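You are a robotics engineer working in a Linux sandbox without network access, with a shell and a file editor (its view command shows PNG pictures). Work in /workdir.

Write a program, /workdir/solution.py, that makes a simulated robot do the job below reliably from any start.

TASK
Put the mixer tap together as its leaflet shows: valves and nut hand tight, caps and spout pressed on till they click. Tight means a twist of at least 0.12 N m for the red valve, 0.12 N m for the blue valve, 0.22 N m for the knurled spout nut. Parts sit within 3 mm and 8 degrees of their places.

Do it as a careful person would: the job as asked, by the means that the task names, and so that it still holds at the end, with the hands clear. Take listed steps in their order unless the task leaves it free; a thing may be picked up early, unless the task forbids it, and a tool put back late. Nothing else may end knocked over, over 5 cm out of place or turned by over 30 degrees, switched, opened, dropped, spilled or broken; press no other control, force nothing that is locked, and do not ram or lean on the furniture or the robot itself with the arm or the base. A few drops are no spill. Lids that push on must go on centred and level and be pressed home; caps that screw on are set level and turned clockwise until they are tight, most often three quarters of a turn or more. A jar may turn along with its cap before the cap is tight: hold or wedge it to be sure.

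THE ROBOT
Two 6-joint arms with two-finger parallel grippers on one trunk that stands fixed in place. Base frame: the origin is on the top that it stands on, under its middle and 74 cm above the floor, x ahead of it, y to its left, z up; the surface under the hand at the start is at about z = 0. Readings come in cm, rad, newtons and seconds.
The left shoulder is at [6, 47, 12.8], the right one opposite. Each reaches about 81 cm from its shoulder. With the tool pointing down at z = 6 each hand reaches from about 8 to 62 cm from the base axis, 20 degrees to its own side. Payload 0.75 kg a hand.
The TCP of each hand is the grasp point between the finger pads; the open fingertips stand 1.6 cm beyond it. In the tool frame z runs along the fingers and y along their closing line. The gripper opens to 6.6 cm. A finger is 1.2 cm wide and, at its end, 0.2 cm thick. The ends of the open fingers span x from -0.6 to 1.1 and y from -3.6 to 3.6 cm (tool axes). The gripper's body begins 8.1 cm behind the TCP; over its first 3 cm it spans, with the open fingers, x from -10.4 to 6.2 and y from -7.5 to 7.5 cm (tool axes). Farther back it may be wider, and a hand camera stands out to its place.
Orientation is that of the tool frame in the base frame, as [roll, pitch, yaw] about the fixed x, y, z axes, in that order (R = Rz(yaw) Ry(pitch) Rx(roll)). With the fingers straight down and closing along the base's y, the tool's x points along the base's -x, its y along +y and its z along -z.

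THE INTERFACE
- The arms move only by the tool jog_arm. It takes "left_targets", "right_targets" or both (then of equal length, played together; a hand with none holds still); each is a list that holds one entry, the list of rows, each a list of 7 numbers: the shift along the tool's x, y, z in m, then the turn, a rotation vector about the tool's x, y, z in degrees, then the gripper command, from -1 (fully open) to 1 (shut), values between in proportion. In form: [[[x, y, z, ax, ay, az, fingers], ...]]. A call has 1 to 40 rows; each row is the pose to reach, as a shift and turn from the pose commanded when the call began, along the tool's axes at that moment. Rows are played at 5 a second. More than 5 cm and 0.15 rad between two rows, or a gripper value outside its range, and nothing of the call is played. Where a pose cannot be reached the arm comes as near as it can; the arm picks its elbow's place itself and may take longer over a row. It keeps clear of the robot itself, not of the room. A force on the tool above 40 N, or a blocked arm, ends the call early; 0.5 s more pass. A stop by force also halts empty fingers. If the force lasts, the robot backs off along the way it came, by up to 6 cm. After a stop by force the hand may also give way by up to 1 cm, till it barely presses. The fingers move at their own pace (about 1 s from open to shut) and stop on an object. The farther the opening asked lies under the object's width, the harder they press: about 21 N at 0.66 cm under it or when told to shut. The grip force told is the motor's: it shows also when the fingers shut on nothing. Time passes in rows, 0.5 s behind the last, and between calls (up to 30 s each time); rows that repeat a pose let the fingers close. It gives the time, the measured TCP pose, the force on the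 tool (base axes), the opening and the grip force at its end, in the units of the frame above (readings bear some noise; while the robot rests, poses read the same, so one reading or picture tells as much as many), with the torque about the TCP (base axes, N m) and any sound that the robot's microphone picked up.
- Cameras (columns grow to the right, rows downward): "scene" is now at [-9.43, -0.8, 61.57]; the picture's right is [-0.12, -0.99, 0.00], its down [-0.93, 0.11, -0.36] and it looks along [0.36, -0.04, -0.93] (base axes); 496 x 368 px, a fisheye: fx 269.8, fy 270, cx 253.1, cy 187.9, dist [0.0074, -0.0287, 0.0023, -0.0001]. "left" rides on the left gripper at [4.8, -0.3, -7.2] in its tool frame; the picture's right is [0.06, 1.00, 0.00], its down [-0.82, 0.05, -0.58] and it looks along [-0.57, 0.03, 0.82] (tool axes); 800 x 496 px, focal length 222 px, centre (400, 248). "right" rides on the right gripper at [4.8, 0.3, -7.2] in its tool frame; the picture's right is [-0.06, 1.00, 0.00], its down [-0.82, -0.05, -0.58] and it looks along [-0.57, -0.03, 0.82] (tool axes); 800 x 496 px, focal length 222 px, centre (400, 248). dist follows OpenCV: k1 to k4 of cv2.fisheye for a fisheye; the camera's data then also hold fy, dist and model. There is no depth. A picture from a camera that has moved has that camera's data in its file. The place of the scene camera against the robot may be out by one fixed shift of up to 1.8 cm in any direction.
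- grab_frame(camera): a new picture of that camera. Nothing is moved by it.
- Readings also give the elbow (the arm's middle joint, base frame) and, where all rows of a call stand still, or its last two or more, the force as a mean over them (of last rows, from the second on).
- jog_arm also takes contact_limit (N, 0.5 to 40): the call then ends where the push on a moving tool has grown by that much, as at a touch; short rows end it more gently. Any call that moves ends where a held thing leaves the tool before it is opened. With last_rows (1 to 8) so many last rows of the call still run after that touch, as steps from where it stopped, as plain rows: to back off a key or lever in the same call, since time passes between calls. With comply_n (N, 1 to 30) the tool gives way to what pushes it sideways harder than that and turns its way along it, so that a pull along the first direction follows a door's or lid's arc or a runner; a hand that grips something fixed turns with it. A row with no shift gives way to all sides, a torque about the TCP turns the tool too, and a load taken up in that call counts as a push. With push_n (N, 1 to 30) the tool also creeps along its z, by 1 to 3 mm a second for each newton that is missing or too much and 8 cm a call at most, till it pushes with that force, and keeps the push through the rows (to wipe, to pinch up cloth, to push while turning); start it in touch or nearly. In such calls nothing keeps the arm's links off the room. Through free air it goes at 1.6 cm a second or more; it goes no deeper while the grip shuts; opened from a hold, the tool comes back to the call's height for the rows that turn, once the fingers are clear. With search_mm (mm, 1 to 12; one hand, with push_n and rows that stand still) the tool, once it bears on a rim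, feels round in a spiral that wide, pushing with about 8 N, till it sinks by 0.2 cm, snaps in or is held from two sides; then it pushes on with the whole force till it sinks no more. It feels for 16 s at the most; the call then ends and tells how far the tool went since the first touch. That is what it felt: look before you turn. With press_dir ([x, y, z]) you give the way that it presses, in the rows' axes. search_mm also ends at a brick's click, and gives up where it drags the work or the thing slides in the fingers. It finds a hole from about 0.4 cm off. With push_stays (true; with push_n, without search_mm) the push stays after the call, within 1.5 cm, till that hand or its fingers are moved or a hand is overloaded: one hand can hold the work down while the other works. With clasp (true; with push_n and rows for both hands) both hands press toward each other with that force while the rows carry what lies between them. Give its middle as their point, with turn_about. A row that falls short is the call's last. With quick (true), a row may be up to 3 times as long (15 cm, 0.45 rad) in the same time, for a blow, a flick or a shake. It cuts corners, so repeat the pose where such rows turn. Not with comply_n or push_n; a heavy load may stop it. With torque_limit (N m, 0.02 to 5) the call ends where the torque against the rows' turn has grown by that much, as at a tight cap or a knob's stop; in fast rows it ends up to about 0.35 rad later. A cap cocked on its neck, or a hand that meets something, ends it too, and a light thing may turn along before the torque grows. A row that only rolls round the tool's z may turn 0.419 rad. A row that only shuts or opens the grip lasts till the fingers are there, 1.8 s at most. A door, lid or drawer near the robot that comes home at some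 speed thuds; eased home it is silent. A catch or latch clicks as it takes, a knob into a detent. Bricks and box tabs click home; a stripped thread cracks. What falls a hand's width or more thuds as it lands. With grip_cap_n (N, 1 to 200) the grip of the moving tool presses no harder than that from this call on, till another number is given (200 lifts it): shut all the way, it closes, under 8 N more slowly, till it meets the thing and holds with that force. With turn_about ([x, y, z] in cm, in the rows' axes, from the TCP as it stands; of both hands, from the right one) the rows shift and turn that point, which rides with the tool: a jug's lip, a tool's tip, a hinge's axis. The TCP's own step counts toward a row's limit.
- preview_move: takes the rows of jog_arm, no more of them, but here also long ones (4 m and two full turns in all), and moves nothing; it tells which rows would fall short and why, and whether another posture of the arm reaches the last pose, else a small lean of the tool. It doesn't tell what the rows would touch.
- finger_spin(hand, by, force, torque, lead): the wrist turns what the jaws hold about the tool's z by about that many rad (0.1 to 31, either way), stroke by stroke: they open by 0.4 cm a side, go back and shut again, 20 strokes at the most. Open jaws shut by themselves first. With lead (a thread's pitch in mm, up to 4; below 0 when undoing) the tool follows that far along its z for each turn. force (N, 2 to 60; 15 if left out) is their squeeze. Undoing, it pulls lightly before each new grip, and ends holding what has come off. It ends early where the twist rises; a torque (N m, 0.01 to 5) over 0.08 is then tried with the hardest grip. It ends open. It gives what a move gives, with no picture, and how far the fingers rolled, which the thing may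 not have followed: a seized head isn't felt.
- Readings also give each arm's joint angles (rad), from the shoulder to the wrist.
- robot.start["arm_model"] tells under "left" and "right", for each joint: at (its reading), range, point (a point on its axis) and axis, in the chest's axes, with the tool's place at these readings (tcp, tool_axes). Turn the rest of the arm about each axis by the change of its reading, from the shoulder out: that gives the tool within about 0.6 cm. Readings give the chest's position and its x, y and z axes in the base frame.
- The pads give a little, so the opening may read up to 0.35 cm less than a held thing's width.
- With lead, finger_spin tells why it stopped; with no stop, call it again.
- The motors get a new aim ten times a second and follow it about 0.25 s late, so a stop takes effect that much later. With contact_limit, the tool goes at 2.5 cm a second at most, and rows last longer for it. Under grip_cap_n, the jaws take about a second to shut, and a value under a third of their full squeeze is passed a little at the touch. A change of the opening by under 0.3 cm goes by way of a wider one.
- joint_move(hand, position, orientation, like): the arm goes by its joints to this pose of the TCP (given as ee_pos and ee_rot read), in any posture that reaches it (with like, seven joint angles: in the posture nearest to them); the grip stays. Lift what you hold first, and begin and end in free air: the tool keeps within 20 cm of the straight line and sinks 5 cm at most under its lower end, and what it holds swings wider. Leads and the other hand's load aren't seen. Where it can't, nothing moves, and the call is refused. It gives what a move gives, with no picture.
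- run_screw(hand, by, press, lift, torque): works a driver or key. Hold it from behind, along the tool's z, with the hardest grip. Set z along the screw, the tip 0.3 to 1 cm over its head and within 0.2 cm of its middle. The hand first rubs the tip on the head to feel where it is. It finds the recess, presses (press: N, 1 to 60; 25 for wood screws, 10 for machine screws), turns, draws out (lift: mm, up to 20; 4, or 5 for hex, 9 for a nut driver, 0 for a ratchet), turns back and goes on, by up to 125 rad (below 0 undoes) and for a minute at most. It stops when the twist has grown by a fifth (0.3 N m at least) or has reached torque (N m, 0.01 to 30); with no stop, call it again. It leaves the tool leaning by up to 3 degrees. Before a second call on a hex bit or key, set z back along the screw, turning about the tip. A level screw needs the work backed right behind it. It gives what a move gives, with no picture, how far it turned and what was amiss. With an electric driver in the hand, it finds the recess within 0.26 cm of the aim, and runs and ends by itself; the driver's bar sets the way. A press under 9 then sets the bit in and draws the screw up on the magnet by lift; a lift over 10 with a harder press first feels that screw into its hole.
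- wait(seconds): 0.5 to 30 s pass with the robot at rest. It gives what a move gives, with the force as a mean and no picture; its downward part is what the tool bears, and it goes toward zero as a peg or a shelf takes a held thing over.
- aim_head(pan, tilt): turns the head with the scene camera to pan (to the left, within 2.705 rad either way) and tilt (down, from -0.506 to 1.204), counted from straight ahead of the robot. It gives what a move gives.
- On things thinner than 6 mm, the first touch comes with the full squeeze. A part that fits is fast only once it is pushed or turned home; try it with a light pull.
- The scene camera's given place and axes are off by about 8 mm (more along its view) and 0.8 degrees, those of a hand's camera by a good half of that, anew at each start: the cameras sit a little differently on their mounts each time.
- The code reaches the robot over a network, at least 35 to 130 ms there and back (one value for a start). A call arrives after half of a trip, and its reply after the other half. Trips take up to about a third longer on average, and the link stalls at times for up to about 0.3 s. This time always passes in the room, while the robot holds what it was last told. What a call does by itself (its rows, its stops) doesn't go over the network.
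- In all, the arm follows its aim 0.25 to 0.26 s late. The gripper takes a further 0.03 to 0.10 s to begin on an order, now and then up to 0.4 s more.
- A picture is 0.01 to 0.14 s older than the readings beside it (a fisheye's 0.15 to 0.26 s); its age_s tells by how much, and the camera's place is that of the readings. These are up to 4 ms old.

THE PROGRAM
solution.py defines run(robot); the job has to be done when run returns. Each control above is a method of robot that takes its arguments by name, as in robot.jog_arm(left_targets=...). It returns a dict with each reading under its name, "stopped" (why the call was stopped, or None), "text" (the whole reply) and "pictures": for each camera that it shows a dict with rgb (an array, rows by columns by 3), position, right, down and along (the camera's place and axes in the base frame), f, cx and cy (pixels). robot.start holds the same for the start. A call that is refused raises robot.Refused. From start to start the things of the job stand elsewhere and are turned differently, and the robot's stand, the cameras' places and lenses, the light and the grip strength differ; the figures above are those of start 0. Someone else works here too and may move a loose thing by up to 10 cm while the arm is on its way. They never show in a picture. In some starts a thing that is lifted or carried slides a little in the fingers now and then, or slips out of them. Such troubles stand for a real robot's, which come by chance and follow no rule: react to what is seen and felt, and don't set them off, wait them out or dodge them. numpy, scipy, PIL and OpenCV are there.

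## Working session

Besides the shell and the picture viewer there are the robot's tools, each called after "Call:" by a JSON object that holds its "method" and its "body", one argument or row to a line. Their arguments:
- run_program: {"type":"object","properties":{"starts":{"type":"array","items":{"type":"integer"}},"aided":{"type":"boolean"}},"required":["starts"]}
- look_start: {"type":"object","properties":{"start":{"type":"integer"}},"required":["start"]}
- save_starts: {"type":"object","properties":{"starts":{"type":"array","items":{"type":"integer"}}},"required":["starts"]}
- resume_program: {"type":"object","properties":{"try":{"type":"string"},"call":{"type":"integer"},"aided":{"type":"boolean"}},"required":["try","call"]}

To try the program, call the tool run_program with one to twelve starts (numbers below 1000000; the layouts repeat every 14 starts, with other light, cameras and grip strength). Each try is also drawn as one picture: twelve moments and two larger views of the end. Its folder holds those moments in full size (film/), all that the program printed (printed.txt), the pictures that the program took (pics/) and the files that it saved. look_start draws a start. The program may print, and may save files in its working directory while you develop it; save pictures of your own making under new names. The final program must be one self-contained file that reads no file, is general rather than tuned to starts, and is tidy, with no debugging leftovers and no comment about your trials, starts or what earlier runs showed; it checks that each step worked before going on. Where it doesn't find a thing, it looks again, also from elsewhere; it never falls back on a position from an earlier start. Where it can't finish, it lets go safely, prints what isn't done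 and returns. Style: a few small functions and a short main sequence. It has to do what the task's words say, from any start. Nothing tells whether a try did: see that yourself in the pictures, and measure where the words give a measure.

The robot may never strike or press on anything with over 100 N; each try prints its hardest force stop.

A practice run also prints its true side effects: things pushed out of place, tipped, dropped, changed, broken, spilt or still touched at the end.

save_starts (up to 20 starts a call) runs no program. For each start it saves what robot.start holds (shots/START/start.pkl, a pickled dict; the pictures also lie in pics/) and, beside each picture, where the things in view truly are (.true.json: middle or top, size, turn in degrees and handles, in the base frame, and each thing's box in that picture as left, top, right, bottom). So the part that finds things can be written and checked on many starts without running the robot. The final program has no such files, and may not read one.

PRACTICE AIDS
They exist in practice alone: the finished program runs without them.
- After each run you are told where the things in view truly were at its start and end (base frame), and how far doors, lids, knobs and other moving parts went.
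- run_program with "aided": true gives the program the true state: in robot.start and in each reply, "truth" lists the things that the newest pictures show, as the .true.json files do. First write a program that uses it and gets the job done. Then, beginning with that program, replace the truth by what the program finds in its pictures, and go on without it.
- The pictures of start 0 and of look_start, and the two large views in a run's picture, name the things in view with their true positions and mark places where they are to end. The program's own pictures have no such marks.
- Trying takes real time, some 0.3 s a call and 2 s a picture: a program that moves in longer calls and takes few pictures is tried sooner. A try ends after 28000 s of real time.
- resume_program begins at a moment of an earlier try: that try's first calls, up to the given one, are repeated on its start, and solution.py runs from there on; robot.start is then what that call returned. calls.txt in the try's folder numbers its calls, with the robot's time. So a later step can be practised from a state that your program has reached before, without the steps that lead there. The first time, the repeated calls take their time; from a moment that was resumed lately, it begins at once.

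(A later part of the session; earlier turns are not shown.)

```bash
cd /workdir; cat src/70_handling.py src/80_assembly.py src/90_main.py; cat dev/final.sh dev/wrapper_solution.py
```

```text
# ---------------------------------------------------------------- handling

def sight(bench, arm, part, hold):
    """Brings the open hand over a part that it is to hold so, and finds the part from two places on the way."""
    pictures, rise = [], rise_over(part, part.pose @ inv(hold))
    travel(bench, arm, lookout(part.pose @ inv(hold), rise + 1), opening=WIDEST)
    for within in 1.0, 0.3:
        pictures.append(arm.look())
        wobble = 0.004 if part.pose[2, 2] > 0.999 else 0.06
        fit = locate(pictures, part.kind, part.pose, within, bench.solids(part), wobble)
        note("located", fit.quality, (fit.pose - part.pose)[:3, 3])
        if fit.quality < 0.8 * part.kind.sure:
            if not part.fitted:
                bench.lose(part)
            raise Trouble(f"the {part.kind.name} is not where it was")
        part.put(fit.pose)
        arm.settle(up(rise) @ part.pose @ inv(hold))
    if part.strayed and 180 in part.kind.tilts:
        other = locate(pictures, part.kind, part.kind.reversed(part.pose), 0.3, bench.solids(part), wobble)
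        note("reversed", fit.quality, other.quality)
        if other.quality > 1.1 * fit.quality:
            part.put(other.pose)
            raise Trouble(f"the {part.kind.name} rests the other way round")


def close_on(arm, kind, tool):
    """Lowers the hand into the pose, shuts it and checks that it has the part. A ring is so flat that it takes a touch-down."""
    depth = 0.3 * (kind is RING)
    arm.grip(kind.opening)
    for _ in range(4):
        arm.settle(up(0.7) @ tool)
        stopped, miss = arm.settle(up(-depth) @ tool), (arm.pose - tool)[:3, 3]
        note("down", miss, arm.force)
        if stopped or arm.force[2] > 14 or (-0.25 - depth < miss[2] < 0.25 and abs(miss @ tool[:3, 0]) < 0.3):
            break
    if stopped or miss[2] > 0.45:
        raise Trouble(f"the hand does not get down to the {kind.name}")
    arm.grip(0)
    note("width", arm.width)
    if not kind.width - 0.5 < arm.width < max(kind.width + 0.4, 3.2 * (kind in (RED_VALVE, BLUE_VALVE))):
        raise Trouble(f"the fingers missed the {kind.name}")


def pick(bench, leg, part):
    """Takes the part, and notes its pose in the tool's frame as the arm's hold; along some axes the fingers centre it."""
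    arm, kind = leg.arm, part.kind
    sight(bench, arm, part, leg.hold)
    off_rail_end = 0.03 * (bench.fixtures[RACK].pose - part.pose)[:3, 3] * (1, 1, 0) * (kind is RING and 1 < part.pose[2, 3] < 2)
    close_on(arm, kind, frame(off_rail_end) @ part.pose @ inv(leg.hold))
    arm.part, arm.hold, arm.sounds = part, inv(arm.pose) @ part.pose, ""
    centred = {RING: [1, 2], HANDLE: [0, 1]}.get(kind, [1])
    arm.hold[centred, 3] = leg.hold[centred, 3]
    note("grip", arm.width, (arm.hold - leg.hold)[:3, 3])
    lift(arm, 3.2 if kind is SPOUT else 2)


def measure_hold(arm):
    """Corrects the hold by a picture of the held part, which it returns. It may have slid down, and the spout swivelled."""
    picture, kind, held, pivot = arm.look(), arm.part.kind, arm.pose @ arm.hold, arm.pose @ frame(PAD)
    guesses = [up(-slide) @ held for slide in (0, 0.5, 1.0, 1.5)]
    if kind is SPOUT:
        guesses.extend(pivot @ about("y", np.linspace(-0.39, 0.39, 27)) @ inv(pivot) @ held)
    fit = max((Fit([picture], kind.solids, guess, (0.2, 0.06, 0.15, 0.01, 0.04, 0.01), (8, 6, 4, 3, 2, 2), pivot=pivot)
               for guess in guesses), key=lambda fit: fit.quality - 0.1 * np.sqrt(norm((fit.pose - held)[:3, 3])))
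    trace(arm, kind, "hold", fit.quality, fit.count, untwist(inv(pivot) @ fit.pose @ inv(arm.pose @ arm.hold) @ pivot) * (1, 1, 1, 57, 57, 57))
    arm.hold = inv(arm.pose) @ fit.pose
    picture.hide(kind.solids, fit.pose)
    return picture


def let_go(arm, part, pose):
    part.put(pose)
    arm.part = None
    arm.grip(WIDEST if part.kind is HANDLE else part.kind.opening)
    lift(arm, rise_over(part, arm.pose) + 0.5)


def set_down(bench, arm, goal):
    part = arm.part
    travel(bench, arm, up(2) @ goal @ inv(arm.hold))
    measure_hold(arm)
    for height in 0.6, -0.15:
        arm.settle(up(height) @ goal @ inv(arm.hold))
    held = arm.pose @ arm.hold
    points = apply(held, part.kind.points)
    standing = frame((*(points.min(0) + points.max(0))[:2] / 2, 0)) @ about("z", heading(held))
    let_go(arm, part, standing if tilt_of(goal) < 0.8 else up(-points[:, 2].min()) @ held)


def put_back(bench, arm):
    """Puts the held part on an open place of the table; the spout goes into its stand."""
    kind = arm.part.kind
    if kind is SPOUT:
        home = arm.part.pose if arm.part.pose[2, 2] > 0.999 else bench.spout_home()
        goals, costs, rise = home @ about("z", ALL_ROUND), 0.1 * abs(wrap(ALL_ROUND)), 4
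    else:
        goals, costs, _, rise = onto_table(kind, free_spot(bench, arm.part))(arm.hold)
    goal = goals[np.argmin(costs + awkwardness(arm, goals @ inv(arm.hold), kind.opening, rise, bench.obstacles(arm.part)))]
    if kind is not SPOUT:
        return set_down(bench, arm, goal)
    for _ in range(3):
        travel(bench, arm, up(rise) @ goal @ inv(arm.hold))
        measure_hold(arm)
        if lower(arm, goal):
            break
    let_go(arm, arm.part, goal)


def shift_to_table(bench, part, shared=False, then=None):
    """Moves a part to an open place of the table: upright, or on its side, where a second move, by `then` if given, does better."""
    spot = free_spot(bench, part, shared)
    leg = Leg(np.inf, None, None, None) if then else best_leg(bench, part, onto_table(part.kind, spot))
    if leg.cost > 4 and part.kind.tilts and not part.upright:
        leg = min(leg, onto_side(bench, part, spot, then or onto_table(part.kind, spot)), key=lambda leg: leg.cost)
    note("to table", leg.cost, *((leg.arm.name, leg.goal[:3, 3], np.degrees(tilt_of(leg.goal))) if leg.arm else ()))
    if leg.cost > 150:
        raise Trouble(f"no hand can get at the {part.kind.name}")
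    pick(bench, leg, part)
    set_down(bench, leg.arm, leg.goal)


# ---------------------------------------------------------------- assembly

TRIES = [(0, 0), (0, 0), (0.1, 0), (-0.05, 0.09), (-0.05, -0.09), (-0.14, 0)]
TIGHT = {RED_VALVE: 0.3, BLUE_VALVE: 0.3, NUT: 0.42}
THREAD, THREAD_TURN, STROKE = 0.5, 19.0, 4 * np.pi / 3
CLICKING = RED_CAP, BLUE_CAP, SPOUT
# The quality of fit that a part's empty place on the tap does not reach.
BEYOND_DOUBT = {SEAT: 0.45, LIMITER: 0.45, SHROUD: 0.39, RED_CAP: 0.41, BLUE_CAP: 0.41, HANDLE: 0.24, SPOUT: 0.25}


def tap_error(bench, picture, place):
    """How far the tap lies from where the arm's calibration has it, as this picture shows."""
    pivot = frame(place[:3, 3])
    fit = Fit([picture], bench.tap(), np.eye(4), (0.3, 0.3, 0.2, 0.005, 0.005, 0.005), (8, 5, 3, 2, 2), pivot=pivot)
    note("tap", fit.quality, fit.count, untwist(inv(pivot) @ fit.pose @ pivot)[:3])
    return fit.pose if fit.quality > 0.2 else np.eye(4)


def lower(arm, goal):
    """Lowers the held part onto its place by short steps, and tries beside where it catches; tells whether it went in."""
    kind, level, drifts = arm.part.kind, arm.part.kind.entry, [np.zeros(2)]

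    def tool_at(height, aside=(0, 0)):
        return frame((*aside, height - kind.seat)) @ goal @ inv(arm.hold)

    def foot():
        return (arm.pose @ arm.hold - goal)[:3, 3] + (0, 0, kind.seat)

    if kind.clear > kind.entry:
        arm.settle(tool_at(kind.clear + 1.2))
    for aside in TRIES:
        aside = aside - np.mean(drifts, 0)
        arm.hop(tool_at(level, aside), arm.hold[:3, 3])
        drifts.append(foot()[:2] - aside)
        trace(arm, kind, "hop", foot())
        while kind.inside < foot()[2] < level - 0.2:
            level = foot()[2]
            arm.settle(tool_at(max(level - 0.7, kind.inside - 0.5), foot()[:2] / 2))
            trace(arm, kind, "step", foot())
        if kind is PLATE and foot()[2] > kind.inside:
            arm.press(8, search_mm=3)
            trace(arm, kind, "search", foot())
        if kind in BUSHES and 6.0 < foot()[2] < kind.inside:
            arm.settle(tool_at(5.8, foot()[:2] / 2))
            trace(arm, kind, "deep", foot())
        if "snap" in arm.sounds or foot()[2] < kind.inside and (kind not in (RED_CAP, BLUE_CAP) or norm(foot()[:2]) < 0.15):
            return True
        level = min(max(foot()[2], kind.inside) + 0.1, kind.entry)
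    return False


def click_home(arm):
    for force in 5, 8, 11:
        if "snap" not in arm.sounds:
            arm.press(force)
            trace(arm, arm.part.kind, "press", arm.sounds)
    return "snap" in arm.sounds


def insert(bench, leg):
    """Puts the held part on its place, aiming by a picture of both."""
    arm, kind = leg.arm, leg.arm.part.kind
    rise = kind.clear - kind.seat + 1.8
    for _ in range(3):
        travel(bench, arm, lookout(leg.goal @ inv(arm.hold), rise))
        goal = tap_error(bench, measure_hold(arm), up(kind.entry - kind.seat) @ leg.goal) @ leg.goal
        tool = goal @ inv(arm.hold)
        if not arm.reaches(up(rise - 0.4) @ tool, slack=0.03) or tilt_of(inv(leg.hold) @ arm.hold) > (0.6 if kind is SPOUT else 0.2):
            break
        entered = lower(arm, goal)
        if entered and (kind not in CLICKING or click_home(arm)):
            return let_go(arm, arm.part, up(THREAD * (kind in TIGHT)) @ leg.goal)
        lift(arm, tool[2, 3] + rise - 0.3 - arm.pose[2, 3])
        if entered:
            break
    raise Trouble(f"the {kind.name} did not go in")


def bore_contrast(picture, part):
    """How much browner the middle of a port's bottom is than its edge, which a bush down there covers."""
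    def brownness(radius):
        points, eye = apply(part.pose, circle(radius, part.kind.height)), picture.pose[:3, 3]
        at_lip = points + (eye - points) * (LIP - points[0, 2]) / (eye[2] - points[0, 2])
        pixels = picture.project(points)
        colours = sample(picture.image, pixels) + 3.0
        in_view = (norm((at_lip - points.mean(0))[:, :2], axis=1) < 0.8) & (sample(picture.free, pixels) > 0)
        browns = np.log(colours[:, 0] / colours[:, 2])[in_view]
        return np.median(browns) if len(browns) > 5 else np.nan
    note("bore", brownness(0.15), brownness(0.62))
    return brownness(0.15) - brownness(0.62)


def hanging_poses(kind, pose, cocked):
    """Poses in which a part may hang over its place: at any height from there to where it enters, upright or cocked."""
    lowest = kind.entry - 0.6 if kind in BUSHES else pose[2, 3]
    heights = np.linspace(lowest, kind.entry, 2 if kind.entry - lowest < 1 else 3) - pose[2, 3]
    turns = [(0, 0, 0), (0, 0, np.pi / 4), *circle(0.35, sides=6)] if cocked else [(0, 0, 0)]
    return [up(height) @ pose @ frame((0, 0, kind.waist), turn) @ up(-kind.waist) for height in heights for turn in turns]


def inspection_views(leg, height):
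    """Tool poses over the leg's goal, as upright as the reach allows, from which the camera sees it aslant and from overhead."""
    hand = leg.goal @ inv(leg.hold) @ about("y", np.pi)
    for lean in np.linspace(0, np.arcsin(hand[2, 0]), 4):
        above = pointing((*leg.goal[:2, 3], height), heading(hand), lean)
        overhead = -(pointing((0, 0, 0), 0, lean) @ leg.arm.mount)[0, 3] - 12 * max(lean - 0.15, 0)
        views = [lookout(above, rise, aside) for rise, aside in ((0, -2.5), (0, overhead - 1.5), (1.5, overhead - 0.5), (1.5, -1))]
        if leg.arm.reaches(np.array(views)).all():
            break
    return [raised(leg.arm, view, 0) for view in views]


def inspect(bench, leg, kind, expected):
    """Looks, from several places, for a part that left the hand over the leg's goal; tells whether it is fitted.

    It takes less to believe in a part that is expected there. One that hangs over its place counts as loose.
    """
    arm, part, pictures = leg.arm, Part(kind, up(THREAD * (kind in TIGHT)) @ leg.goal), []
    views = inspection_views(leg, max(part.pose[2, 3] + kind.height, LIP + 0.8) + 3.3)
    for pair, cocked in (views[:2], False), (views[2:], True):
        for view in pair:
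            arm.move(view) if pictures else travel(bench, arm, view, opening=WIDEST)
            pictures.append(arm.look())
            pictures[-1].pose = inv(tap_error(bench, pictures[-1], part.pose)) @ pictures[-1].pose
        fit = max((locate(pictures, kind, pose, 0.3, bench.tap(), 0.08 if cocked else 0.05)
                   for pose in hanging_poses(kind, part.pose, cocked)), key=lambda fit: fit.quality)
        miss, certain = untwist(inv(part.pose) @ fit.pose), fit.quality > BEYOND_DOUBT.get(kind, 0.31)
        seen = certain or (expected and fit.quality > 0.2)
        trace(arm, kind, "seen", fit.quality, miss * (1, 1, 1, 57, 57, 57))
        if kind in BUSHES:
            part.fitted = any(bore_contrast(picture, part) > (0.2 if expected else 0.28) for picture in pictures[1:3])
        elif kind in CLICKING:
            part.fitted = seen and "snap" in arm.sounds
        else:
            askew = abs(wrap(miss[5], 2 * np.pi / len(kind.headings))) * kind.keyed
            part.fitted = seen and norm(miss[:2]) < 0.3 and abs(miss[2]) < 0.45 and norm(miss[3:5]) < 0.1 and askew < 0.1
        if part.fitted:
            break
    if part.fitted or certain:
        bench.parts.append(part if part.fitted else Part(kind, fit.pose))
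    return part.fitted


def look_again(bench, leg, kind):
    """Looks for a part that got lost over its place: there, elsewhere, and if it is nowhere else, there again."""
    inspect(bench, leg, kind, expected=False)
    bench.search()
    if kind in bench.missing():
        inspect(bench, leg, kind, expected=True)


def roll(arm, angle, step, sink=0.0, **options):
    """Turns the hand about its own axis, clockwise for angles above zero; returns how far it went."""
    shares = np.linspace(0, 1, int(abs(angle) / step) + 2)[1:]
    before = arm.joints[5]
    for rows in np.array_split(shares, len(shares) // 38 + 1):
        done = abs(arm.joints[5] - before) / abs(angle) if rows[0] > shares[0] else 0
        if arm.jog(np.outer([*rows, rows[-1]] - np.float64(done), (0, 0, sink, 0, 0, angle)), **options)["stopped"]:
            break
    return abs(arm.joints[5] - before)


def tighten(arm, angle, torque):
    """Turns what the fingers hold by up to that angle, creeping once it resists; tells whether the torque was reached."""
    roll(arm, angle, 0.15, angle * THREAD / THREAD_TURN, torque_limit=torque / 2)
    for _ in range(5):
        if 0.1 < abs(arm.torque[2]) < torque:
            roll(arm, 0.05, 0.03)
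    return abs(arm.torque[2]) >= torque


def screw(bench, part):
    """Turns a valve or the nut clockwise, stroke by stroke, until it holds against the twist asked for."""
    kind = part.kind
    holds = inv(pointing((0, 0, kind.grip + PAD[2]), kind.headings))
    options = [(awkwardness(arm, part.pose @ inv(holds), kind.opening, 4, bench.obstacles(part))
                + 9 * abs(arm.joints_for(part.pose @ inv(holds))[:, 5] - arm.side * STROKE / 2), arm) for arm in bench.arms]
    costs, arm = min(options, key=lambda option: option[0].min())
    hold = holds[costs.argmin()]
    sight(bench, arm, part, hold)
    upright = frame((*part.pose[:2, 3], 0)) @ about("z", heading(part.pose))
    for _ in range(9):
        close_on(arm, kind, up(kind.seat + THREAD * max(1 - part.turned / THREAD_TURN, 0)) @ upright @ inv(hold))
        start, turned, tight = arm.joints[5], part.turned, False
        for _ in range(8):
            if not tight and abs(arm.joints[5] - start) < STROKE - 0.1:
                tight = tighten(arm, STROKE - abs(arm.joints[5] - start), TIGHT[kind])
                part.turned = turned + abs(arm.joints[5] - start)
                trace(arm, kind, "roll", part.turned, arm.torque[2], arm.width, (arm.pose @ hold - upright)[:3, 3])
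        if tight:
            let_go(arm, part, frame((0, part.pose[1, 3], kind.seat)) @ about("z", heading(arm.pose @ hold)))
            if part.turned < 0.7 * THREAD_TURN:
                raise Trouble(f"the {kind.name} got tight too early")
            return
        arm.grip(kind.opening)
        roll(arm, -abs(arm.joints[5] - start), 0.35)
    raise Trouble(f"the {kind.name} does not get tight")


def clear_plate(bench):
    """Moves away what stands on the loose cover plate or hangs over it."""
    plates = [hull for part in bench.parts if part.kind is PLATE for hull in part.hulls]
    for part in [part for part in bench.parts if part.kind not in (PLATE, SPOUT)]:
        points = apply(part.pose, part.kind.points)
        if (clearance(plates, points * (1, 1, 0), 0.0)[points[:, 2] > PLATE.height + 0.15] < 0.4).any():
            shift_to_table(bench, part)


def fetch(bench, kind, place):
    """Picks up a part for that place, by way of the table where one hand cannot do it all; one that hangs over it comes first."""
    bench.search()
    if kind is PLATE:
        clear_plate(bench)
    loose = [part for part in bench.parts if part.kind is kind and not part.fitted]
    hanging = [part for part in loose if norm((part.pose - place)[:2, 3]) < 3]
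    ways = onto_tap(kind, place)
    choices = [(best_leg(bench, part, ways), part) for part in hanging or loose]
    if not choices:
        raise Trouble(f"the {kind.name} is not to be found")
    leg, part = min(choices, key=lambda choice: (not choice[1].upright, choice[0].cost))
    note("LEG", leg.cost, leg.arm and leg.arm.name, part.pose[:3, 3], leg.arm and np.degrees(tilt_of(about("x", np.pi) @ leg.hold)))
    if kind is SPOUT and part.pose[2, 2] < 0.7 and leg.cost > 20:
        shift_to_table(bench, part, then=ways)
    for _ in range(3):
        if kind is not SPOUT and not part.upright:
            shift_to_table(bench, part)
    if kind is not SPOUT and best_leg(bench, part, ways).cost > 60:
        shift_to_table(bench, part, shared=True)
    leg = best_leg(bench, part, ways)
    if leg.cost > 150 or not (part.upright or kind is SPOUT):
        raise Trouble(f"no hand can bring the {kind.name} to the tap")
    pick(bench, leg, part)
    return leg


def put_on(bench, leg):
    part = leg.arm.part
    insert(bench, leg)
    bench.lose(part)
    if not inspect(bench, leg, part.kind, expected=True):
        raise Trouble(f"the {part.kind.name} does not sit on its place")



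# ---------------------------------------------------------------- the job

STEPS = [(PLATE, MIDDLE), (SEAT, LEFT), (SEAT, RIGHT), (LIMITER, MIDDLE), (RING, LEFT), (RING, MIDDLE), (RING, RIGHT),
         (RED_VALVE, LEFT), (BLUE_VALVE, RIGHT), (NUT, MIDDLE), (SHROUD, LEFT), (SHROUD, RIGHT), (HANDLE, LEFT), (HANDLE, RIGHT),
         (RED_CAP, LEFT), (BLUE_CAP, RIGHT), (SPOUT, MIDDLE)]


def recover(bench, arm):
    """Frees a hand after a mishap: what it still holds goes back on the table."""
    arm.failures.append(arm.pose)
    if arm.part and arm.width > 0.3 and not arm.dropped:
        try:
            put_back(bench, arm)
        except Trouble as trouble:
            print(f"Letting go: {trouble}.")
    if arm.part:
        bench.lose(arm.part)
        bench.last_seen = arm.pose[:3, 3]
    arm.part, arm.dropped = None, False
    arm.grip(arm.width + 1.2)
    arm.settle(raised(arm, arm.pose, min(arm.pose[2, 3] + 5, 16)))


def do_step(bench, kind, y):
    note("STEP", kind.name, y)
    place, leg, lost_there = frame((0, y, kind.seat)) @ about("z", np.pi * (kind is SPOUT)), None, None
    for _ in range(12):
        try:
            if lost_there and kind in bench.missing():
                look_again(bench, lost_there, kind)
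            if not bench.fitted(kind, y):
                leg = fetch(bench, kind, place)
                put_on(bench, leg)
            if kind in TIGHT:
                screw(bench, bench.fitted(kind, y))
            return
        except Trouble as trouble:
            print(f"Trying again: {trouble}.")
            note("TROUBLE", trouble)
            for arm in bench.busy_arms():
                recover(bench, arm)
            if norm((bench.last_seen - place[:3, 3])[:2]) < 4:
                lost_there = leg
    raise Trouble(f"the {kind.name} could not be fitted")


def run(robot):
    bench, steps = Bench(robot), list(STEPS)
    try:
        bench.set_up()
        while steps:
            do_step(bench, *steps[0])
            steps.pop(0)
        for arm in bench.arms:
            park(bench, arm)
        print("The tap is put together.")
    except (Trouble, robot.Refused) as trouble:
        for arm in bench.busy_arms():
            recover(bench, arm)
        print(f"Stopped: {trouble}. Not done: {', '.join(kind.name for kind, _ in steps) or 'parking the arms'}.")
#!/bin/bash
# builds the self-contained program
cd /workdir && cat src/*.py | grep -vE '^\s+(note|trace)\(' > dev/final_solution.py && python -c "import ast;ast.parse(open('dev/final_solution.py').read())" && python dev/lint.py dev/final_solution.py && wc -l dev/final_solution.py && ! grep -nE '\b(note|trace)\(' dev/final_solution.py
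import sys; sys.path.insert(0,'/workdir/dev')
from wrap import run
```

```bash
cd /workdir/dev; cat stress.py; cat summ.py; cat off.py; cat wrap.py
```

```text
"""dev only: like wrap, but lets parts fall in mid-carry to practise the recovery"""

from wrap import *
import wrap as W
CHANCE={PLATE:.3,SEAT:.35,LIMITER:.4,RING:.15,RED_VALVE:.4,BLUE_VALVE:.4,NUT:.8,SHROUD:.45,HANDLE:.35,RED_CAP:.4,BLUE_CAP:.4,SPOUT:1.}
rng=np.random.default_rng(START); ARM=dict(on=False)
_jog=C.Arm.jog
def jog(s,twists,**o):
    if ARM['on'] and s.part and len(twists)>=9 and not o:
        ARM['on']=False; n=int(rng.integers(7,min(len(twists),13)+1)); kind=s.part.kind
        rows=[[*row[:3]/100,*np.degrees(row[3:]),1 if i<n-3 else max(1-2*(kind.width+1.5)/WIDEST,-1)] for i,row in enumerate(np.array(twists,float)[:n])]
        s.read(s.robot.jog_arm(**{f"{s.name}_targets":[np.array(rows).tolist()]})); s.command=s.joints-sag(s.joints); s.dropped=True
        trace(s,kind,'DROP',kind.name,s.pose[:3,3]); raise Trouble('practice drop')
    return _jog(s,twists,**o)
C.Arm.jog=jog
_step=C.do_step; FAILED=[]
def do_step(bench,kind,y):
    if any(y==y2 and (k in TIGHT or (k is HANDLE and kind is not SHROUD)) for k,y2 in FAILED): return
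    ARM['on']=rng.random()<CHANCE[kind]
    try: _step(bench,kind,y)
    except Trouble as t: print('FAILED',t); note('FAILED',t); FAILED.append((kind,y))
    ARM['on']=False
C.do_step=do_step
def run(robot):
    C.print=lambda *a:None if 'Trying' in a[0] else print(*a)
    W.run(robot)
"""short digest of the notes of some runs"""
import sys,re,glob,collections
for d in sorted(glob.glob(f'/workdir/runs/{sys.argv[1]}*')):
    L=[l.rstrip() for l in open(d+'/notes.txt')]; hops=collections.OrderedDict()
    for l in L:
        m=re.match(r'\d+ \d+s (\S+): (\w+)',l)
        if m and m[1]!='survey': hops[m[1]]=hops.get(m[1],0)+(m[2]=='hop')
    print(d.split('/')[-1],' '.join(f'{k[:2]}{v}' for k,v in hops.items()))
    for l in L:
        if any(w in l for w in sys.argv[2:]): print('    ',l[:170])
from data import *
import core as C, time
JIG={0:(33.2,-4),6:(33.2,-4),2:(33.2,-9),7:(33.2,-9),9:(33.2,-9),10:(38.2,-14)}
def jig_of(k): return np.r_[JIG.get(k%14,(38.2,-4)),0]
class Fake:
    def __init__(s,L): s.L=L; s.start=s.un(L[0]['r'])
    def un(s,r): return {**r,'pictures':{c:unpack(p) for c,p in r['pictures'].items()}}
    def grab_frame(s,camera): return s.un(s.e['r'])
DEG=np.array([1,1,1,57.3,57.3,57.3])
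def draw(p,solids,T,k=1,im=None,col=(0,255,0),**kw):
    im=cv2.resize(p.image,None,fx=k,fy=k,interpolation=cv2.INTER_CUBIC) if im is None else im
    X=C.visible_edges(p,solids,T,2.0/k**.5,**kw)[0]
    if len(X):
      for u,v in (p.project(C.apply(T,X))+.5)*k-.5: cv2.circle(im,(int(round(u)),int(round(v))),0,col,1)
    return im
def logpics(run,tag=None,hand=None):
    L=load(run); out=[]; files=picfiles(run,L)
    for d in L['pics']:
        if (tag is None or tag in d['tag']) and (hand is None or hand==d['hand']):
            rgb=cv2.imread(files[d['n']])[:,:,::-1].copy(); p=C.Picture({**d['data'],'rgb':rgb}); p.rgb=rgb
            for k in d:
                setattr(p,k,d[k])
            p.truth=d['data']['truth']; p.hide(C.fingers(p.width,8)+C.knuckles(p.width),p.tool,3); out.append(p)
    return out
def crop(p,X,r=50,k=4,im=None,flip=True):
    im=cv2.resize(p.rgb,None,fx=k,fy=k,interpolation=cv2.INTER_CUBIC) if im is None else im
    u,v=((p.project(np.array(X,float))+.5)*k).astype(int); z=cv2.getRectSubPix(im,(2*r*k,2*r*k),(float(u),float(v)))
    return np.ascontiguousarray(z[::-1,::-1] if flip else z)
def picfiles(run,L):
    fs=sorted((f for f in glob.glob(f'/workdir/runs/{run}/pics/*.png') if int(os.path.basename(f).split('_')[0])>0),key=lambda f:int(os.path.basename(f).split('_')[0]))
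    ns=[c['n'] for c in L['calls'] if c['name']=='grab_frame']
    return dict(zip(ns[::-1],fs[::-1]))
def calibrated(run,tag='survey'):
    L=load(run); P=logpics(run,tag); A={}
    for d in L['arms']:
        a=C.Arm.__new__(C.Arm); vars(a).update(d); A[a.name]=a
    for p in P: p.arm=A[p.hand]; p.pose=p.arm.pose_at(p.joints)@p.arm.mount
    return P,A,L
def ticks(im,x0,x1,y0,y1,k,step=2):
    for x in range(int(x0)+1,int(x1)+1):
        if x%step==0: cv2.line(im,(0,int((x1-x)*k)),(6,int((x1-x)*k)),(255,0,255),1); cv2.putText(im,str(x),(8,int((x1-x)*k)+3),0,.35,(255,0,255))
    for y in range(int(y0)+1,int(y1)+1):
        if y%step==0: cv2.line(im,(int((y1-y)*k),0),(int((y1-y)*k),6),(255,0,255),1); cv2.putText(im,str(y),(int((y1-y)*k)-9,16),0,.35,(255,0,255))
    return im
def ortho(P,z,x0,x1,y0,y1,k=20,step=2):
    X,Y=np.meshgrid(np.arange(x1,x0,-1/k),np.arange(y1,y0,-1/k),indexing='ij'); G=np.stack([X,Y,X*0+z],-1); S=0; W=1e-9
    for p in P:
        u=p.project(G); d=G-p.pose[:3,3]; w=C.sample(p.free,u)*(d[...,2]**2/(d**2).sum(-1)**2*400)**3; S=S+C.sample(p.rgb,u)*w[...,None]; W=W+w
    return ticks((S/W[...,None]).astype('u1'),x0,x1,y0,y1,k,step)
def runpic(run,n,L=None):
    """the picture taken in call n of a wrapped run, with the calibration of its step"""
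    L=L or load(run); d=[d for d in L['pics'] if d['n']==n][0]; rgb=cv2.imread(picfiles(run,L)[n])[:,:,::-1].copy(); p=C.Picture({**d['data'],'rgb':rgb}); p.rgb=rgb
    for k in d: setattr(p,k,d[k])
    p.truth=d['data']['truth']; p.hide(C.fingers(p.width,8)+C.knuckles(p.width),p.tool,3); return p
def notes(run,*words): return [(int(l.split()[0]),l.rstrip()) for l in open(f'/workdir/runs/{run}/notes.txt') if l[0].isdigit() and all(w in l for w in words)]
def state_bench(L,tag):
    st=[s for s in L['states'] if s['tag']==tag][0]; K={x.name:x for x in [*C.ALL_PARTS,C.STAND,C.RACK,C.LEAFLET]}; b=C.Bench.__new__(C.Bench); b.arms=[]
    for d in st['arms']: a=C.Arm.__new__(C.Arm); vars(a).update(d); b.arms.append(a)
    b.parts=[]
    for n,T,f in st['parts']: p=C.Part(K[n],T); p.fitted=f; b.parts.append(p)
    b.fixtures={K[n]:C.Part(K[n],T) for n,T in st['fixtures']}; b.clutter=st['clutter']; b.robot_solids=[s.moved(b.arms[0].first_base) for s in (C.cylinder("black",5.5,-1,8),C.cylinder("black",3,-1,60))]
    return b
"""dev only: runs core with logging"""
from harness import *
from core import *
KINDS={'cover plate':PLATE,'valve seat':SEAT,'flow limiter':LIMITER,'seal ring':RING,'red valve':RED_VALVE,'blue valve':BLUE_VALVE,'knurled spout nut':NUT,'valve shroud':SHROUD,'cross handle':HANDLE,'red index cap':RED_CAP,'blue index cap':BLUE_CAP,'swan neck spout':SPOUT}
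B=[]
def trace(arm,kind,label,*values,picture=None):
    T=[t for t in S['last'].get('truth',[]) if KINDS.get(t['name']) is kind]; extra=()
    if T:
        t=min(T,key=lambda t:norm((np.array(t['centre'])-JIGAT-arm.pose[:3,3])[:2])); c=np.array(t['centre'])-JIGAT
        extra='| true',np.array([c[0],wrap(c[1],9),t['foot_top_z'][0]]),'tilt',t['tilt'],'yaw',t['yaw']
    note(label,*values,*extra)
C.trace=trace
_note=C.note
def note2(*a):
    if a[0]=='STEP': S['tag']=a[1].split()[-1]+'%+d'%a[2]; save()
    _note(*a)
C.note=note2
_init=C.Bench.__init__
def init(s,r): _init(s,r); B.append(s)
C.Bench.__init__=init
STATES=[]
def save():
    b=B[0]; STATES.append(dict(n=S['n'],tag=S['tag'],parts=[(p.kind.name,p.pose,p.fitted) for p in b.parts],fixtures=[(p.kind.name,p.pose) for p in b.fixtures.values()],clutter=b.clutter,arms=copy.deepcopy([{**strip(a)} for a in b.arms])))
    dump(arms=[strip(a) for a in b.arms],states=STATES)
def run(robot):
    robot=Proxy(robot); S['tag']='survey'
    try: C.run(robot)
    except Exception: print(traceback.format_exc()[-700:]); note(traceback.format_exc())
    finally: S['tag']='end'; save()
```

```bash
cd /workdir; for s in 54 62 63; do echo "== $s"; grep -n "DROP" runs/022_start$s/notes.txt | tail -1; awk '/STEP spout 0/{f=1} f' runs/022_start$s/notes.txt | cut -c1-200 | head -60; done
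```

```text
== 54
468:1049 1710s spout+0: DROP spout [4.77 -18.48 27.59] | true [12.00 3.40 -2.40] tilt 78 yaw 113.00
1038 1691s spout+0: STEP spout 0.00
1038 1691s spout+0: LEG 1.47 right [5.11 -22.45 0.63] 9.96
1040 1695s spout+0: located 0.42 [-0.09 0.04 0.01]
1042 1697s spout+0: located 0.40 [0.07 -0.02 -0.03]
1046 1704s spout+0: down [-0.16 -0.03 -0.04] [1.00 0.10 1.90]
1047 1705s spout+0: width 1.80
1047 1705s spout+0: grip 1.80 [-0.12 0.00 -0.12]
1049 1710s spout+0: DROP spout [4.77 -18.48 27.59] | true [12.00 3.40 -2.40] tilt 78 yaw 113.00
1049 1710s spout+0: TROUBLE practice drop
1063 1728s spout+0: found spout 0.33 [1.26 -15.86 1.24] 90.01
1063 1728s spout+0: LEG 79.56 right [1.26 -15.86 1.24] 60.01
1063 1728s spout+0: to table 26.54 right [-21.55 -13.61 1.35] 90.01
1065 1746s spout+0: located 0.44 [1.03 -0.40 0.30]
1067 1748s spout+0: located 0.44 [0.00 0.00 0.06]
1071 1753s spout+0: down [0.20 -0.01 0.13] [-7.30 -4.30 -0.10]
1072 1754s spout+0: width 1.83
1072 1754s spout+0: grip 1.83 [0.34 0.00 0.01]
1077 1763s spout+0: hold 0.28 198 [0.04 -0.12 0.06 0.13 -0.44 0.18] | true [-20.90 -4.10 1.70] tilt 89 yaw -148.00
1083 1773s spout+0: located 0.48 [-0.08 -0.05 -0.05]
1085 1775s spout+0: located 0.50 [0.05 0.05 0.00]
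1089 1780s spout+0: down [0.04 0.11 -0.04] [-3.30 -7.00 0.80]
1090 1781s spout+0: width 1.82
1090 1781s spout+0: grip 1.82 [0.17 0.00 0.03]
1094 1790s spout+0: hold 0.37 222 [-0.04 -0.08 -0.06 -0.15 0.32 0.04] | true [-4.80 2.40 8.90] tilt 1 yaw -92.00
1094 1790s spout+0: tap 0.50 154 [-0.01 -0.11 -0.07]
1098 1797s spout+0: hop [-0.10 0.04 7.28] | true [-4.90 -0.10 6.90] tilt 1 yaw -92.00
1103 1803s spout+0: hop [-0.02 0.07 6.91] | true [-4.60 0.10 6.70] tilt 1 yaw -93.00
1104 1804s spout+0: step [0.08 0.12 6.35] | true [-4.60 0.00 6.10] tilt 1 yaw -92.00
1105 1805s spout+0: step [0.05 0.06 5.84] | true [-4.70 0.00 5.60] tilt 1 yaw -92.00
1106 1808s spout+0: press snap | true [-4.70 0.10 5.10] tilt 1 yaw -93.00
1111 1815s spout+0: tap 0.42 286 [-0.06 -0.00 0.03]
1113 1817s spout+0: tap 0.39 249 [-0.08 -0.11 -0.02]
1113 1817s spout+0: seen 0.23 [0.12 -0.23 -0.09 -0.20 -0.68 -1.54] | true [-5.10 0.50 4.50] tilt 4 yaw -95.00
== 62
429:936 1565s spout+0: DROP spout [4.68 -19.37 27.87] | true [11.30 2.50 -1.00] tilt 99 yaw 160.00
925 1548s spout+0: STEP spout 0.00
925 1548s spout+0: LEG 0.93 right [5.05 -22.39 0.58] 0.02
927 1551s spout+0: located 0.41 [-0.02 -0.06 -0.00]
929 1553s spout+0: located 0.37 [0.02 -0.01 -0.03]
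933 1559s spout+0: down [-0.03 -0.01 0.02] [0.10 0.50 2.10]
934 1560s spout+0: width 1.76
934 1560s spout+0: grip 1.76 [-0.07 0.00 -0.00]
936 1565s spout+0: DROP spout [4.68 -19.37 27.87] | true [11.30 2.50 -1.00] tilt 99 yaw 160.00
936 1565s spout+0: TROUBLE practice drop
950 1583s spout+0: found spout 0.31 [1.99 -11.39 1.38] 90.00
950 1583s spout+0: LEG inf None [1.99 -11.39 1.38] None
950 1583s spout+0: to table 1.62 right [-28.61 -8.55 1.35] 90.00
952 1599s spout+0: located 0.28 [0.70 -0.51 -0.03]
955 1602s spout+0: located 0.27 [-0.27 -0.54 -0.08]
959 1607s spout+0: down [-0.01 -0.02 -0.02] [0.20 -0.10 2.90]
960 1608s spout+0: width 1.59
960 1608s spout+0: grip 1.59 [-0.09 0.00 -0.15]
964 1616s spout+0: hold 0.24 168 [0.00 -0.05 -0.06 0.00 -1.07 -0.91] | true [-19.40 0.40 1.40] tilt 102 yaw -143.00
973 1636s spout+0: located 0.30 [-1.04 0.34 0.16]
975 1638s spout+0: located 0.42 [0.12 -0.69 -0.15]
979 1643s spout+0: down [0.03 -0.07 -0.02] [0.00 0.30 0.90]
980 1644s spout+0: width 1.82
980 1644s spout+0: grip 1.82 [0.07 0.00 -0.10]
985 1656s spout+0: hold 0.35 219 [-0.06 0.12 -0.02 -0.21 0.15 0.04] | true [-4.30 -2.20 9.20] tilt 0 yaw -89.00
985 1656s spout+0: tap 0.50 133 [-0.13 -0.08 0.11]
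990 1664s spout+0: hop [0.03 -0.01 7.20] | true [-4.70 0.00 7.10] tilt 0 yaw -88.00
991 1665s spout+0: step [0.01 -0.03 6.62] | true [-4.80 0.00 6.50] tilt 1 yaw -88.00
992 1666s spout+0: step [0.03 0.02 5.89] | true [-4.70 0.00 5.80] tilt 1 yaw -88.00
993 1668s spout+0: press  | true [-4.70 0.00 5.20] tilt 2 yaw -87.00
994 1670s spout+0: press snap | true [-4.70 -0.20 5.10] tilt 0 yaw -87.00
999 1679s spout+0: tap 0.46 273 [-0.07 -0.12 0.13]
1001 1680s spout+0: tap 0.43 253 [-0.07 -0.05 0.11]
1001 1680s spout+0: seen 0.17 [0.00 -0.06 1.30 -0.53 2.34 -1.55] | true [-3.80 -3.50 4.60] tilt 3 yaw -47.00
1003 1682s spout+0: tap 0.38 222 [-0.07 -0.12 0.06]
1005 1683s spout+0: tap 0.45 251 [-0.11 -0.08 0.13]
1005 1683s spout+0: seen 0.40 [0.03 -0.26 0.14 -1.15 2.38 43.26] | true [-3.80 -3.50 4.60] tilt 3 yaw -47.00
== 63
537:1142 2017s spout+0: DROP spout [5.43 -17.98 27.31] | true [13.00 3.60 -0.80] tilt 94 yaw -72.00
1131 2000s spout+0: STEP spout 0.00
1131 2000s spout+0: LEG 0.72 right [5.02 -22.45 0.51] 0.04
1133 2003s spout+0: located 0.27 [0.66 0.75 -0.02]
1135 2004s spout+0: located 0.26 [0.03 0.02 -0.01]
1139 2011s spout+0: down [-0.05 0.20 -0.05] [0.50 0.20 2.40]
1140 2012s spout+0: width 1.83
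1140 2012s spout+0: grip 1.83 [0.05 0.00 -0.17]
1142 2017s spout+0: DROP spout [5.43 -17.98 27.31] | true [13.00 3.60 -0.80] tilt 94 yaw -72.00
1142 2017s spout+0: TROUBLE practice drop
1156 2035s spout+0: found spout 0.37 [4.41 -19.27 1.05] 90.05
1156 2035s spout+0: LEG inf None [4.41 -19.27 1.05] None
1156 2035s spout+0: to table 1.89 right [-23.46 -15.09 1.27] 88.05
1158 2049s spout+0: located 0.45 [0.42 -0.23 0.17]
1160 2051s spout+0: located 0.42 [-0.00 0.04 0.10]
1164 2056s spout+0: down [-0.05 -0.04 0.04] [2.20 1.50 1.90]
1165 2057s spout+0: width 1.83
1165 2057s spout+0: grip 1.83 [0.00 0.00 0.00]
1169 2065s spout+0: hold 0.37 195 [0.05 0.07 0.12 -0.05 1.12 -0.02] | true [-18.90 2.40 1.40] tilt 89 yaw 166.00
1177 2084s spout+0: located 0.41 [0.31 -0.40 0.02]
1179 2086s spout+0: located 0.38 [-0.01 0.09 0.12]
1183 2091s spout+0: down [-0.17 0.06 -0.00] [-0.70 -3.30 2.60]
1184 2092s spout+0: width 1.79
1184 2092s spout+0: grip 1.79 [-0.18 0.00 -0.07]
1189 2104s spout+0: hold 0.33 223 [0.16 -0.06 0.08 -0.59 -1.88 -0.03] | true [-4.90 2.30 9.20] tilt 2 yaw -90.00
1189 2104s spout+0: tap 0.45 316 [0.22 -0.05 0.01]
1193 2112s spout+0: hop [0.06 -0.03 7.27] | true [-4.70 -0.10 7.00] tilt 0 yaw -89.00
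1198 2118s spout+0: hop [0.12 0.01 7.32] | true [-4.50 -0.10 7.10] tilt 1 yaw -89.00
1203 2125s spout+0: hop [0.06 0.09 7.25] | true [-4.60 -0.10 7.00] tilt 1 yaw -88.00
1209 2133s spout+0: hop [-0.12 0.14 7.47] | true [-4.70 -0.10 7.20] tilt 3 yaw -87.00
1215 2140s spout+0: hop [-0.16 -0.24 7.50] | true [-4.80 -0.60 7.20] tilt 3 yaw -87.00
1220 2147s spout+0: hop [-0.04 0.06 7.46] | true [-4.60 -0.20 7.20] tilt 3 yaw -87.00
1224 2152s spout+0: hold 0.35 221 [0.07 -0.01 0.08 0.83 2.50 -0.45] | true [-4.60 2.30 9.20] tilt 3 yaw -87.00
1224 2152s spout+0: tap 0.42 304 [0.23 -0.05 0.06]
1228 2159s spout+0: hop [0.01 -0.00 7.09] | true [-4.50 -0.20 6.90] tilt 2 yaw -88.00
1229 2160s spout+0: step [0.00 0.00 6.10] | true [-4.60 -0.10 5.90] tilt 1 yaw -88.00
1230 2161s spout+0: step [0.05 -0.04 5.42] | true [-4.60 -0.10 5.20] tilt 1 yaw -88.00
1231 2163s spout+0: press snap | true [-4.60 -0.10 5.10] tilt 1 yaw -89.00
1236 2171s spout+0: tap 0.43 606 [0.14 -0.07 -0.06]
1238 2172s spout+0: tap 0.44 561 [0.13 -0.13 0.07]
1238 2172s spout+0: seen 0.15 [0.17 0.09 1.15 0.41 0.02 3.33] | true [-4.00 -3.20 4.60] tilt 4 yaw -52.00
1240 2173s spout+0: tap 0.44 571 [0.14 -0.19 0.03]
1242 2174s spout+0: tap 0.42 575 [0.18 -0.23 -0.03]
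1242 2174s spout+0: seen 0.23 [-0.16 -0.26 0.02 0.15 -0.19 47.26] | true [-4.00 -3.20 4.60] tilt 4 yaw -52.00
```

```bash
cd /workdir/dev; cat calls.py; python calls.py 022_start62 993 1000 | cut -c1-220; python calls.py 022_start54 1105 1112 | cut -c1-220
```

```text
"""print calls n0..n1 of a run"""
from off import *
run=sys.argv[1]; n0,n1=int(sys.argv[2]),int(sys.argv[3]); L=load(run); J=jig_of(int(run.split('start')[1]))
np.set_printoptions(precision=2,suppress=True,linewidth=220)
for c in L['calls']:
    if n0<=c['n']<=n1:
        r=c['r']; h=[k.split('_')[0] for k in c['kw'] if k.endswith('targets')]
        if not h: print(c['n'],c['name'],c['kw']); continue
        h=h[0]; rows=np.array(c['kw'][h+'_targets'][0])
        print(c['n'],h,len(rows),{k:v for k,v in c['kw'].items() if not k.endswith('targets') and k!='press_dir'},'pos',np.array(r[h+'_ee_pos'])-J,'q',np.delete(r[h+'_joint angles'],2),'F',np.array(r[h+'_contact_force']),'w',r[h+'_width'],str(r['stopped'])[:70] if r['stopped'] else '')
        if len(sys.argv)>4: print(rows*[100,100,100,1,1,1,1])
993 left 8 {'push_n': 5} pos [-0.46  0.49 14.38] q [ 0.9   0.37  1.64  1.16  0.62 -1.54] F [1.1 1.  5.8] w 1.82 
994 left 8 {'push_n': 8} pos [-0.44  0.29 14.32] q [ 0.9   0.38  1.65  1.19  0.62 -1.57] F [ 2.8 -2.4  9. ] w 1.82 
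995 left 1 {} pos [-0.45  0.31 14.28] q [ 0.9   0.38  1.65  1.18  0.62 -1.56] F [-1.8  1.3 -0.1] w 3.72 
996 left 12 {} pos [-0.4   0.6  18.13] q [ 0.9   0.34  1.51  0.89  0.74 -1.23] F [ -2.4   4.6 -12.1] w 3.72 
997 left 7 {} pos [-0.46  0.24 24.36] q [ 0.9   0.27  1.48  0.92  0.73 -1.2 ] F [ 1.5 -0.7 -3.7] w 3.71 
998 left 8 {} pos [ 0.23  2.67 25.52] q [ 0.93  0.34  1.15  0.4   1.15 -0.74] F [-4.4  7.  -4.3] w 6.59 
999 grab_frame {'camera': 'left'}
1000 left 1 {} pos [-0.06 -0.07 25.04] q [ 0.97  0.44  1.    0.36  1.19 -0.68] F [-4.5  8.1 -4.4] w 6.59 
1105 right 2 {} pos [ 0.43 -0.93 15.46] q [ 0.66  0.29  1.75  1.23  0.78 -1.65] F [0.3 0.5 1.1] w 1.82 
1106 right 8 {'push_n': 5} pos [ 0.42 -0.8  14.96] q [ 0.66  0.3   1.76  1.26  0.77 -1.69] F [1.5 4.7 2.8] w 1.82 
1107 right 1 {} pos [ 0.47 -0.92 14.66] q [ 0.66  0.3   1.77  1.26  0.76 -1.69] F [0.8 1.1 0.2] w 3.74 
1108 right 12 {} pos [ 0.47 -1.02 20.94] q [ 0.66  0.23  1.63  1.04  0.87 -1.38] F [-0.5 -0.3 -5.3] w 3.7 
1109 right 4 {} pos [ 0.32 -0.97 23.37] q [ 0.66  0.2   1.61  1.04  0.87 -1.36] F [ 0.2  0.9 -2.3] w 3.69 
1110 right 8 {} pos [ 0.1  -2.78 25.75] q [ 0.71  0.24  1.31  0.55  1.19 -0.93] F [-5.5 -4.6 -2.2] w 6.6 
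1111 grab_frame {'camera': 'right'}
1112 right 2 {} pos [ 0.15  0.98 25.41] q [ 0.77  0.34  1.16  0.51  1.2  -0.85] F [-5.1 -5.5 -3.6] w 6.6 
```

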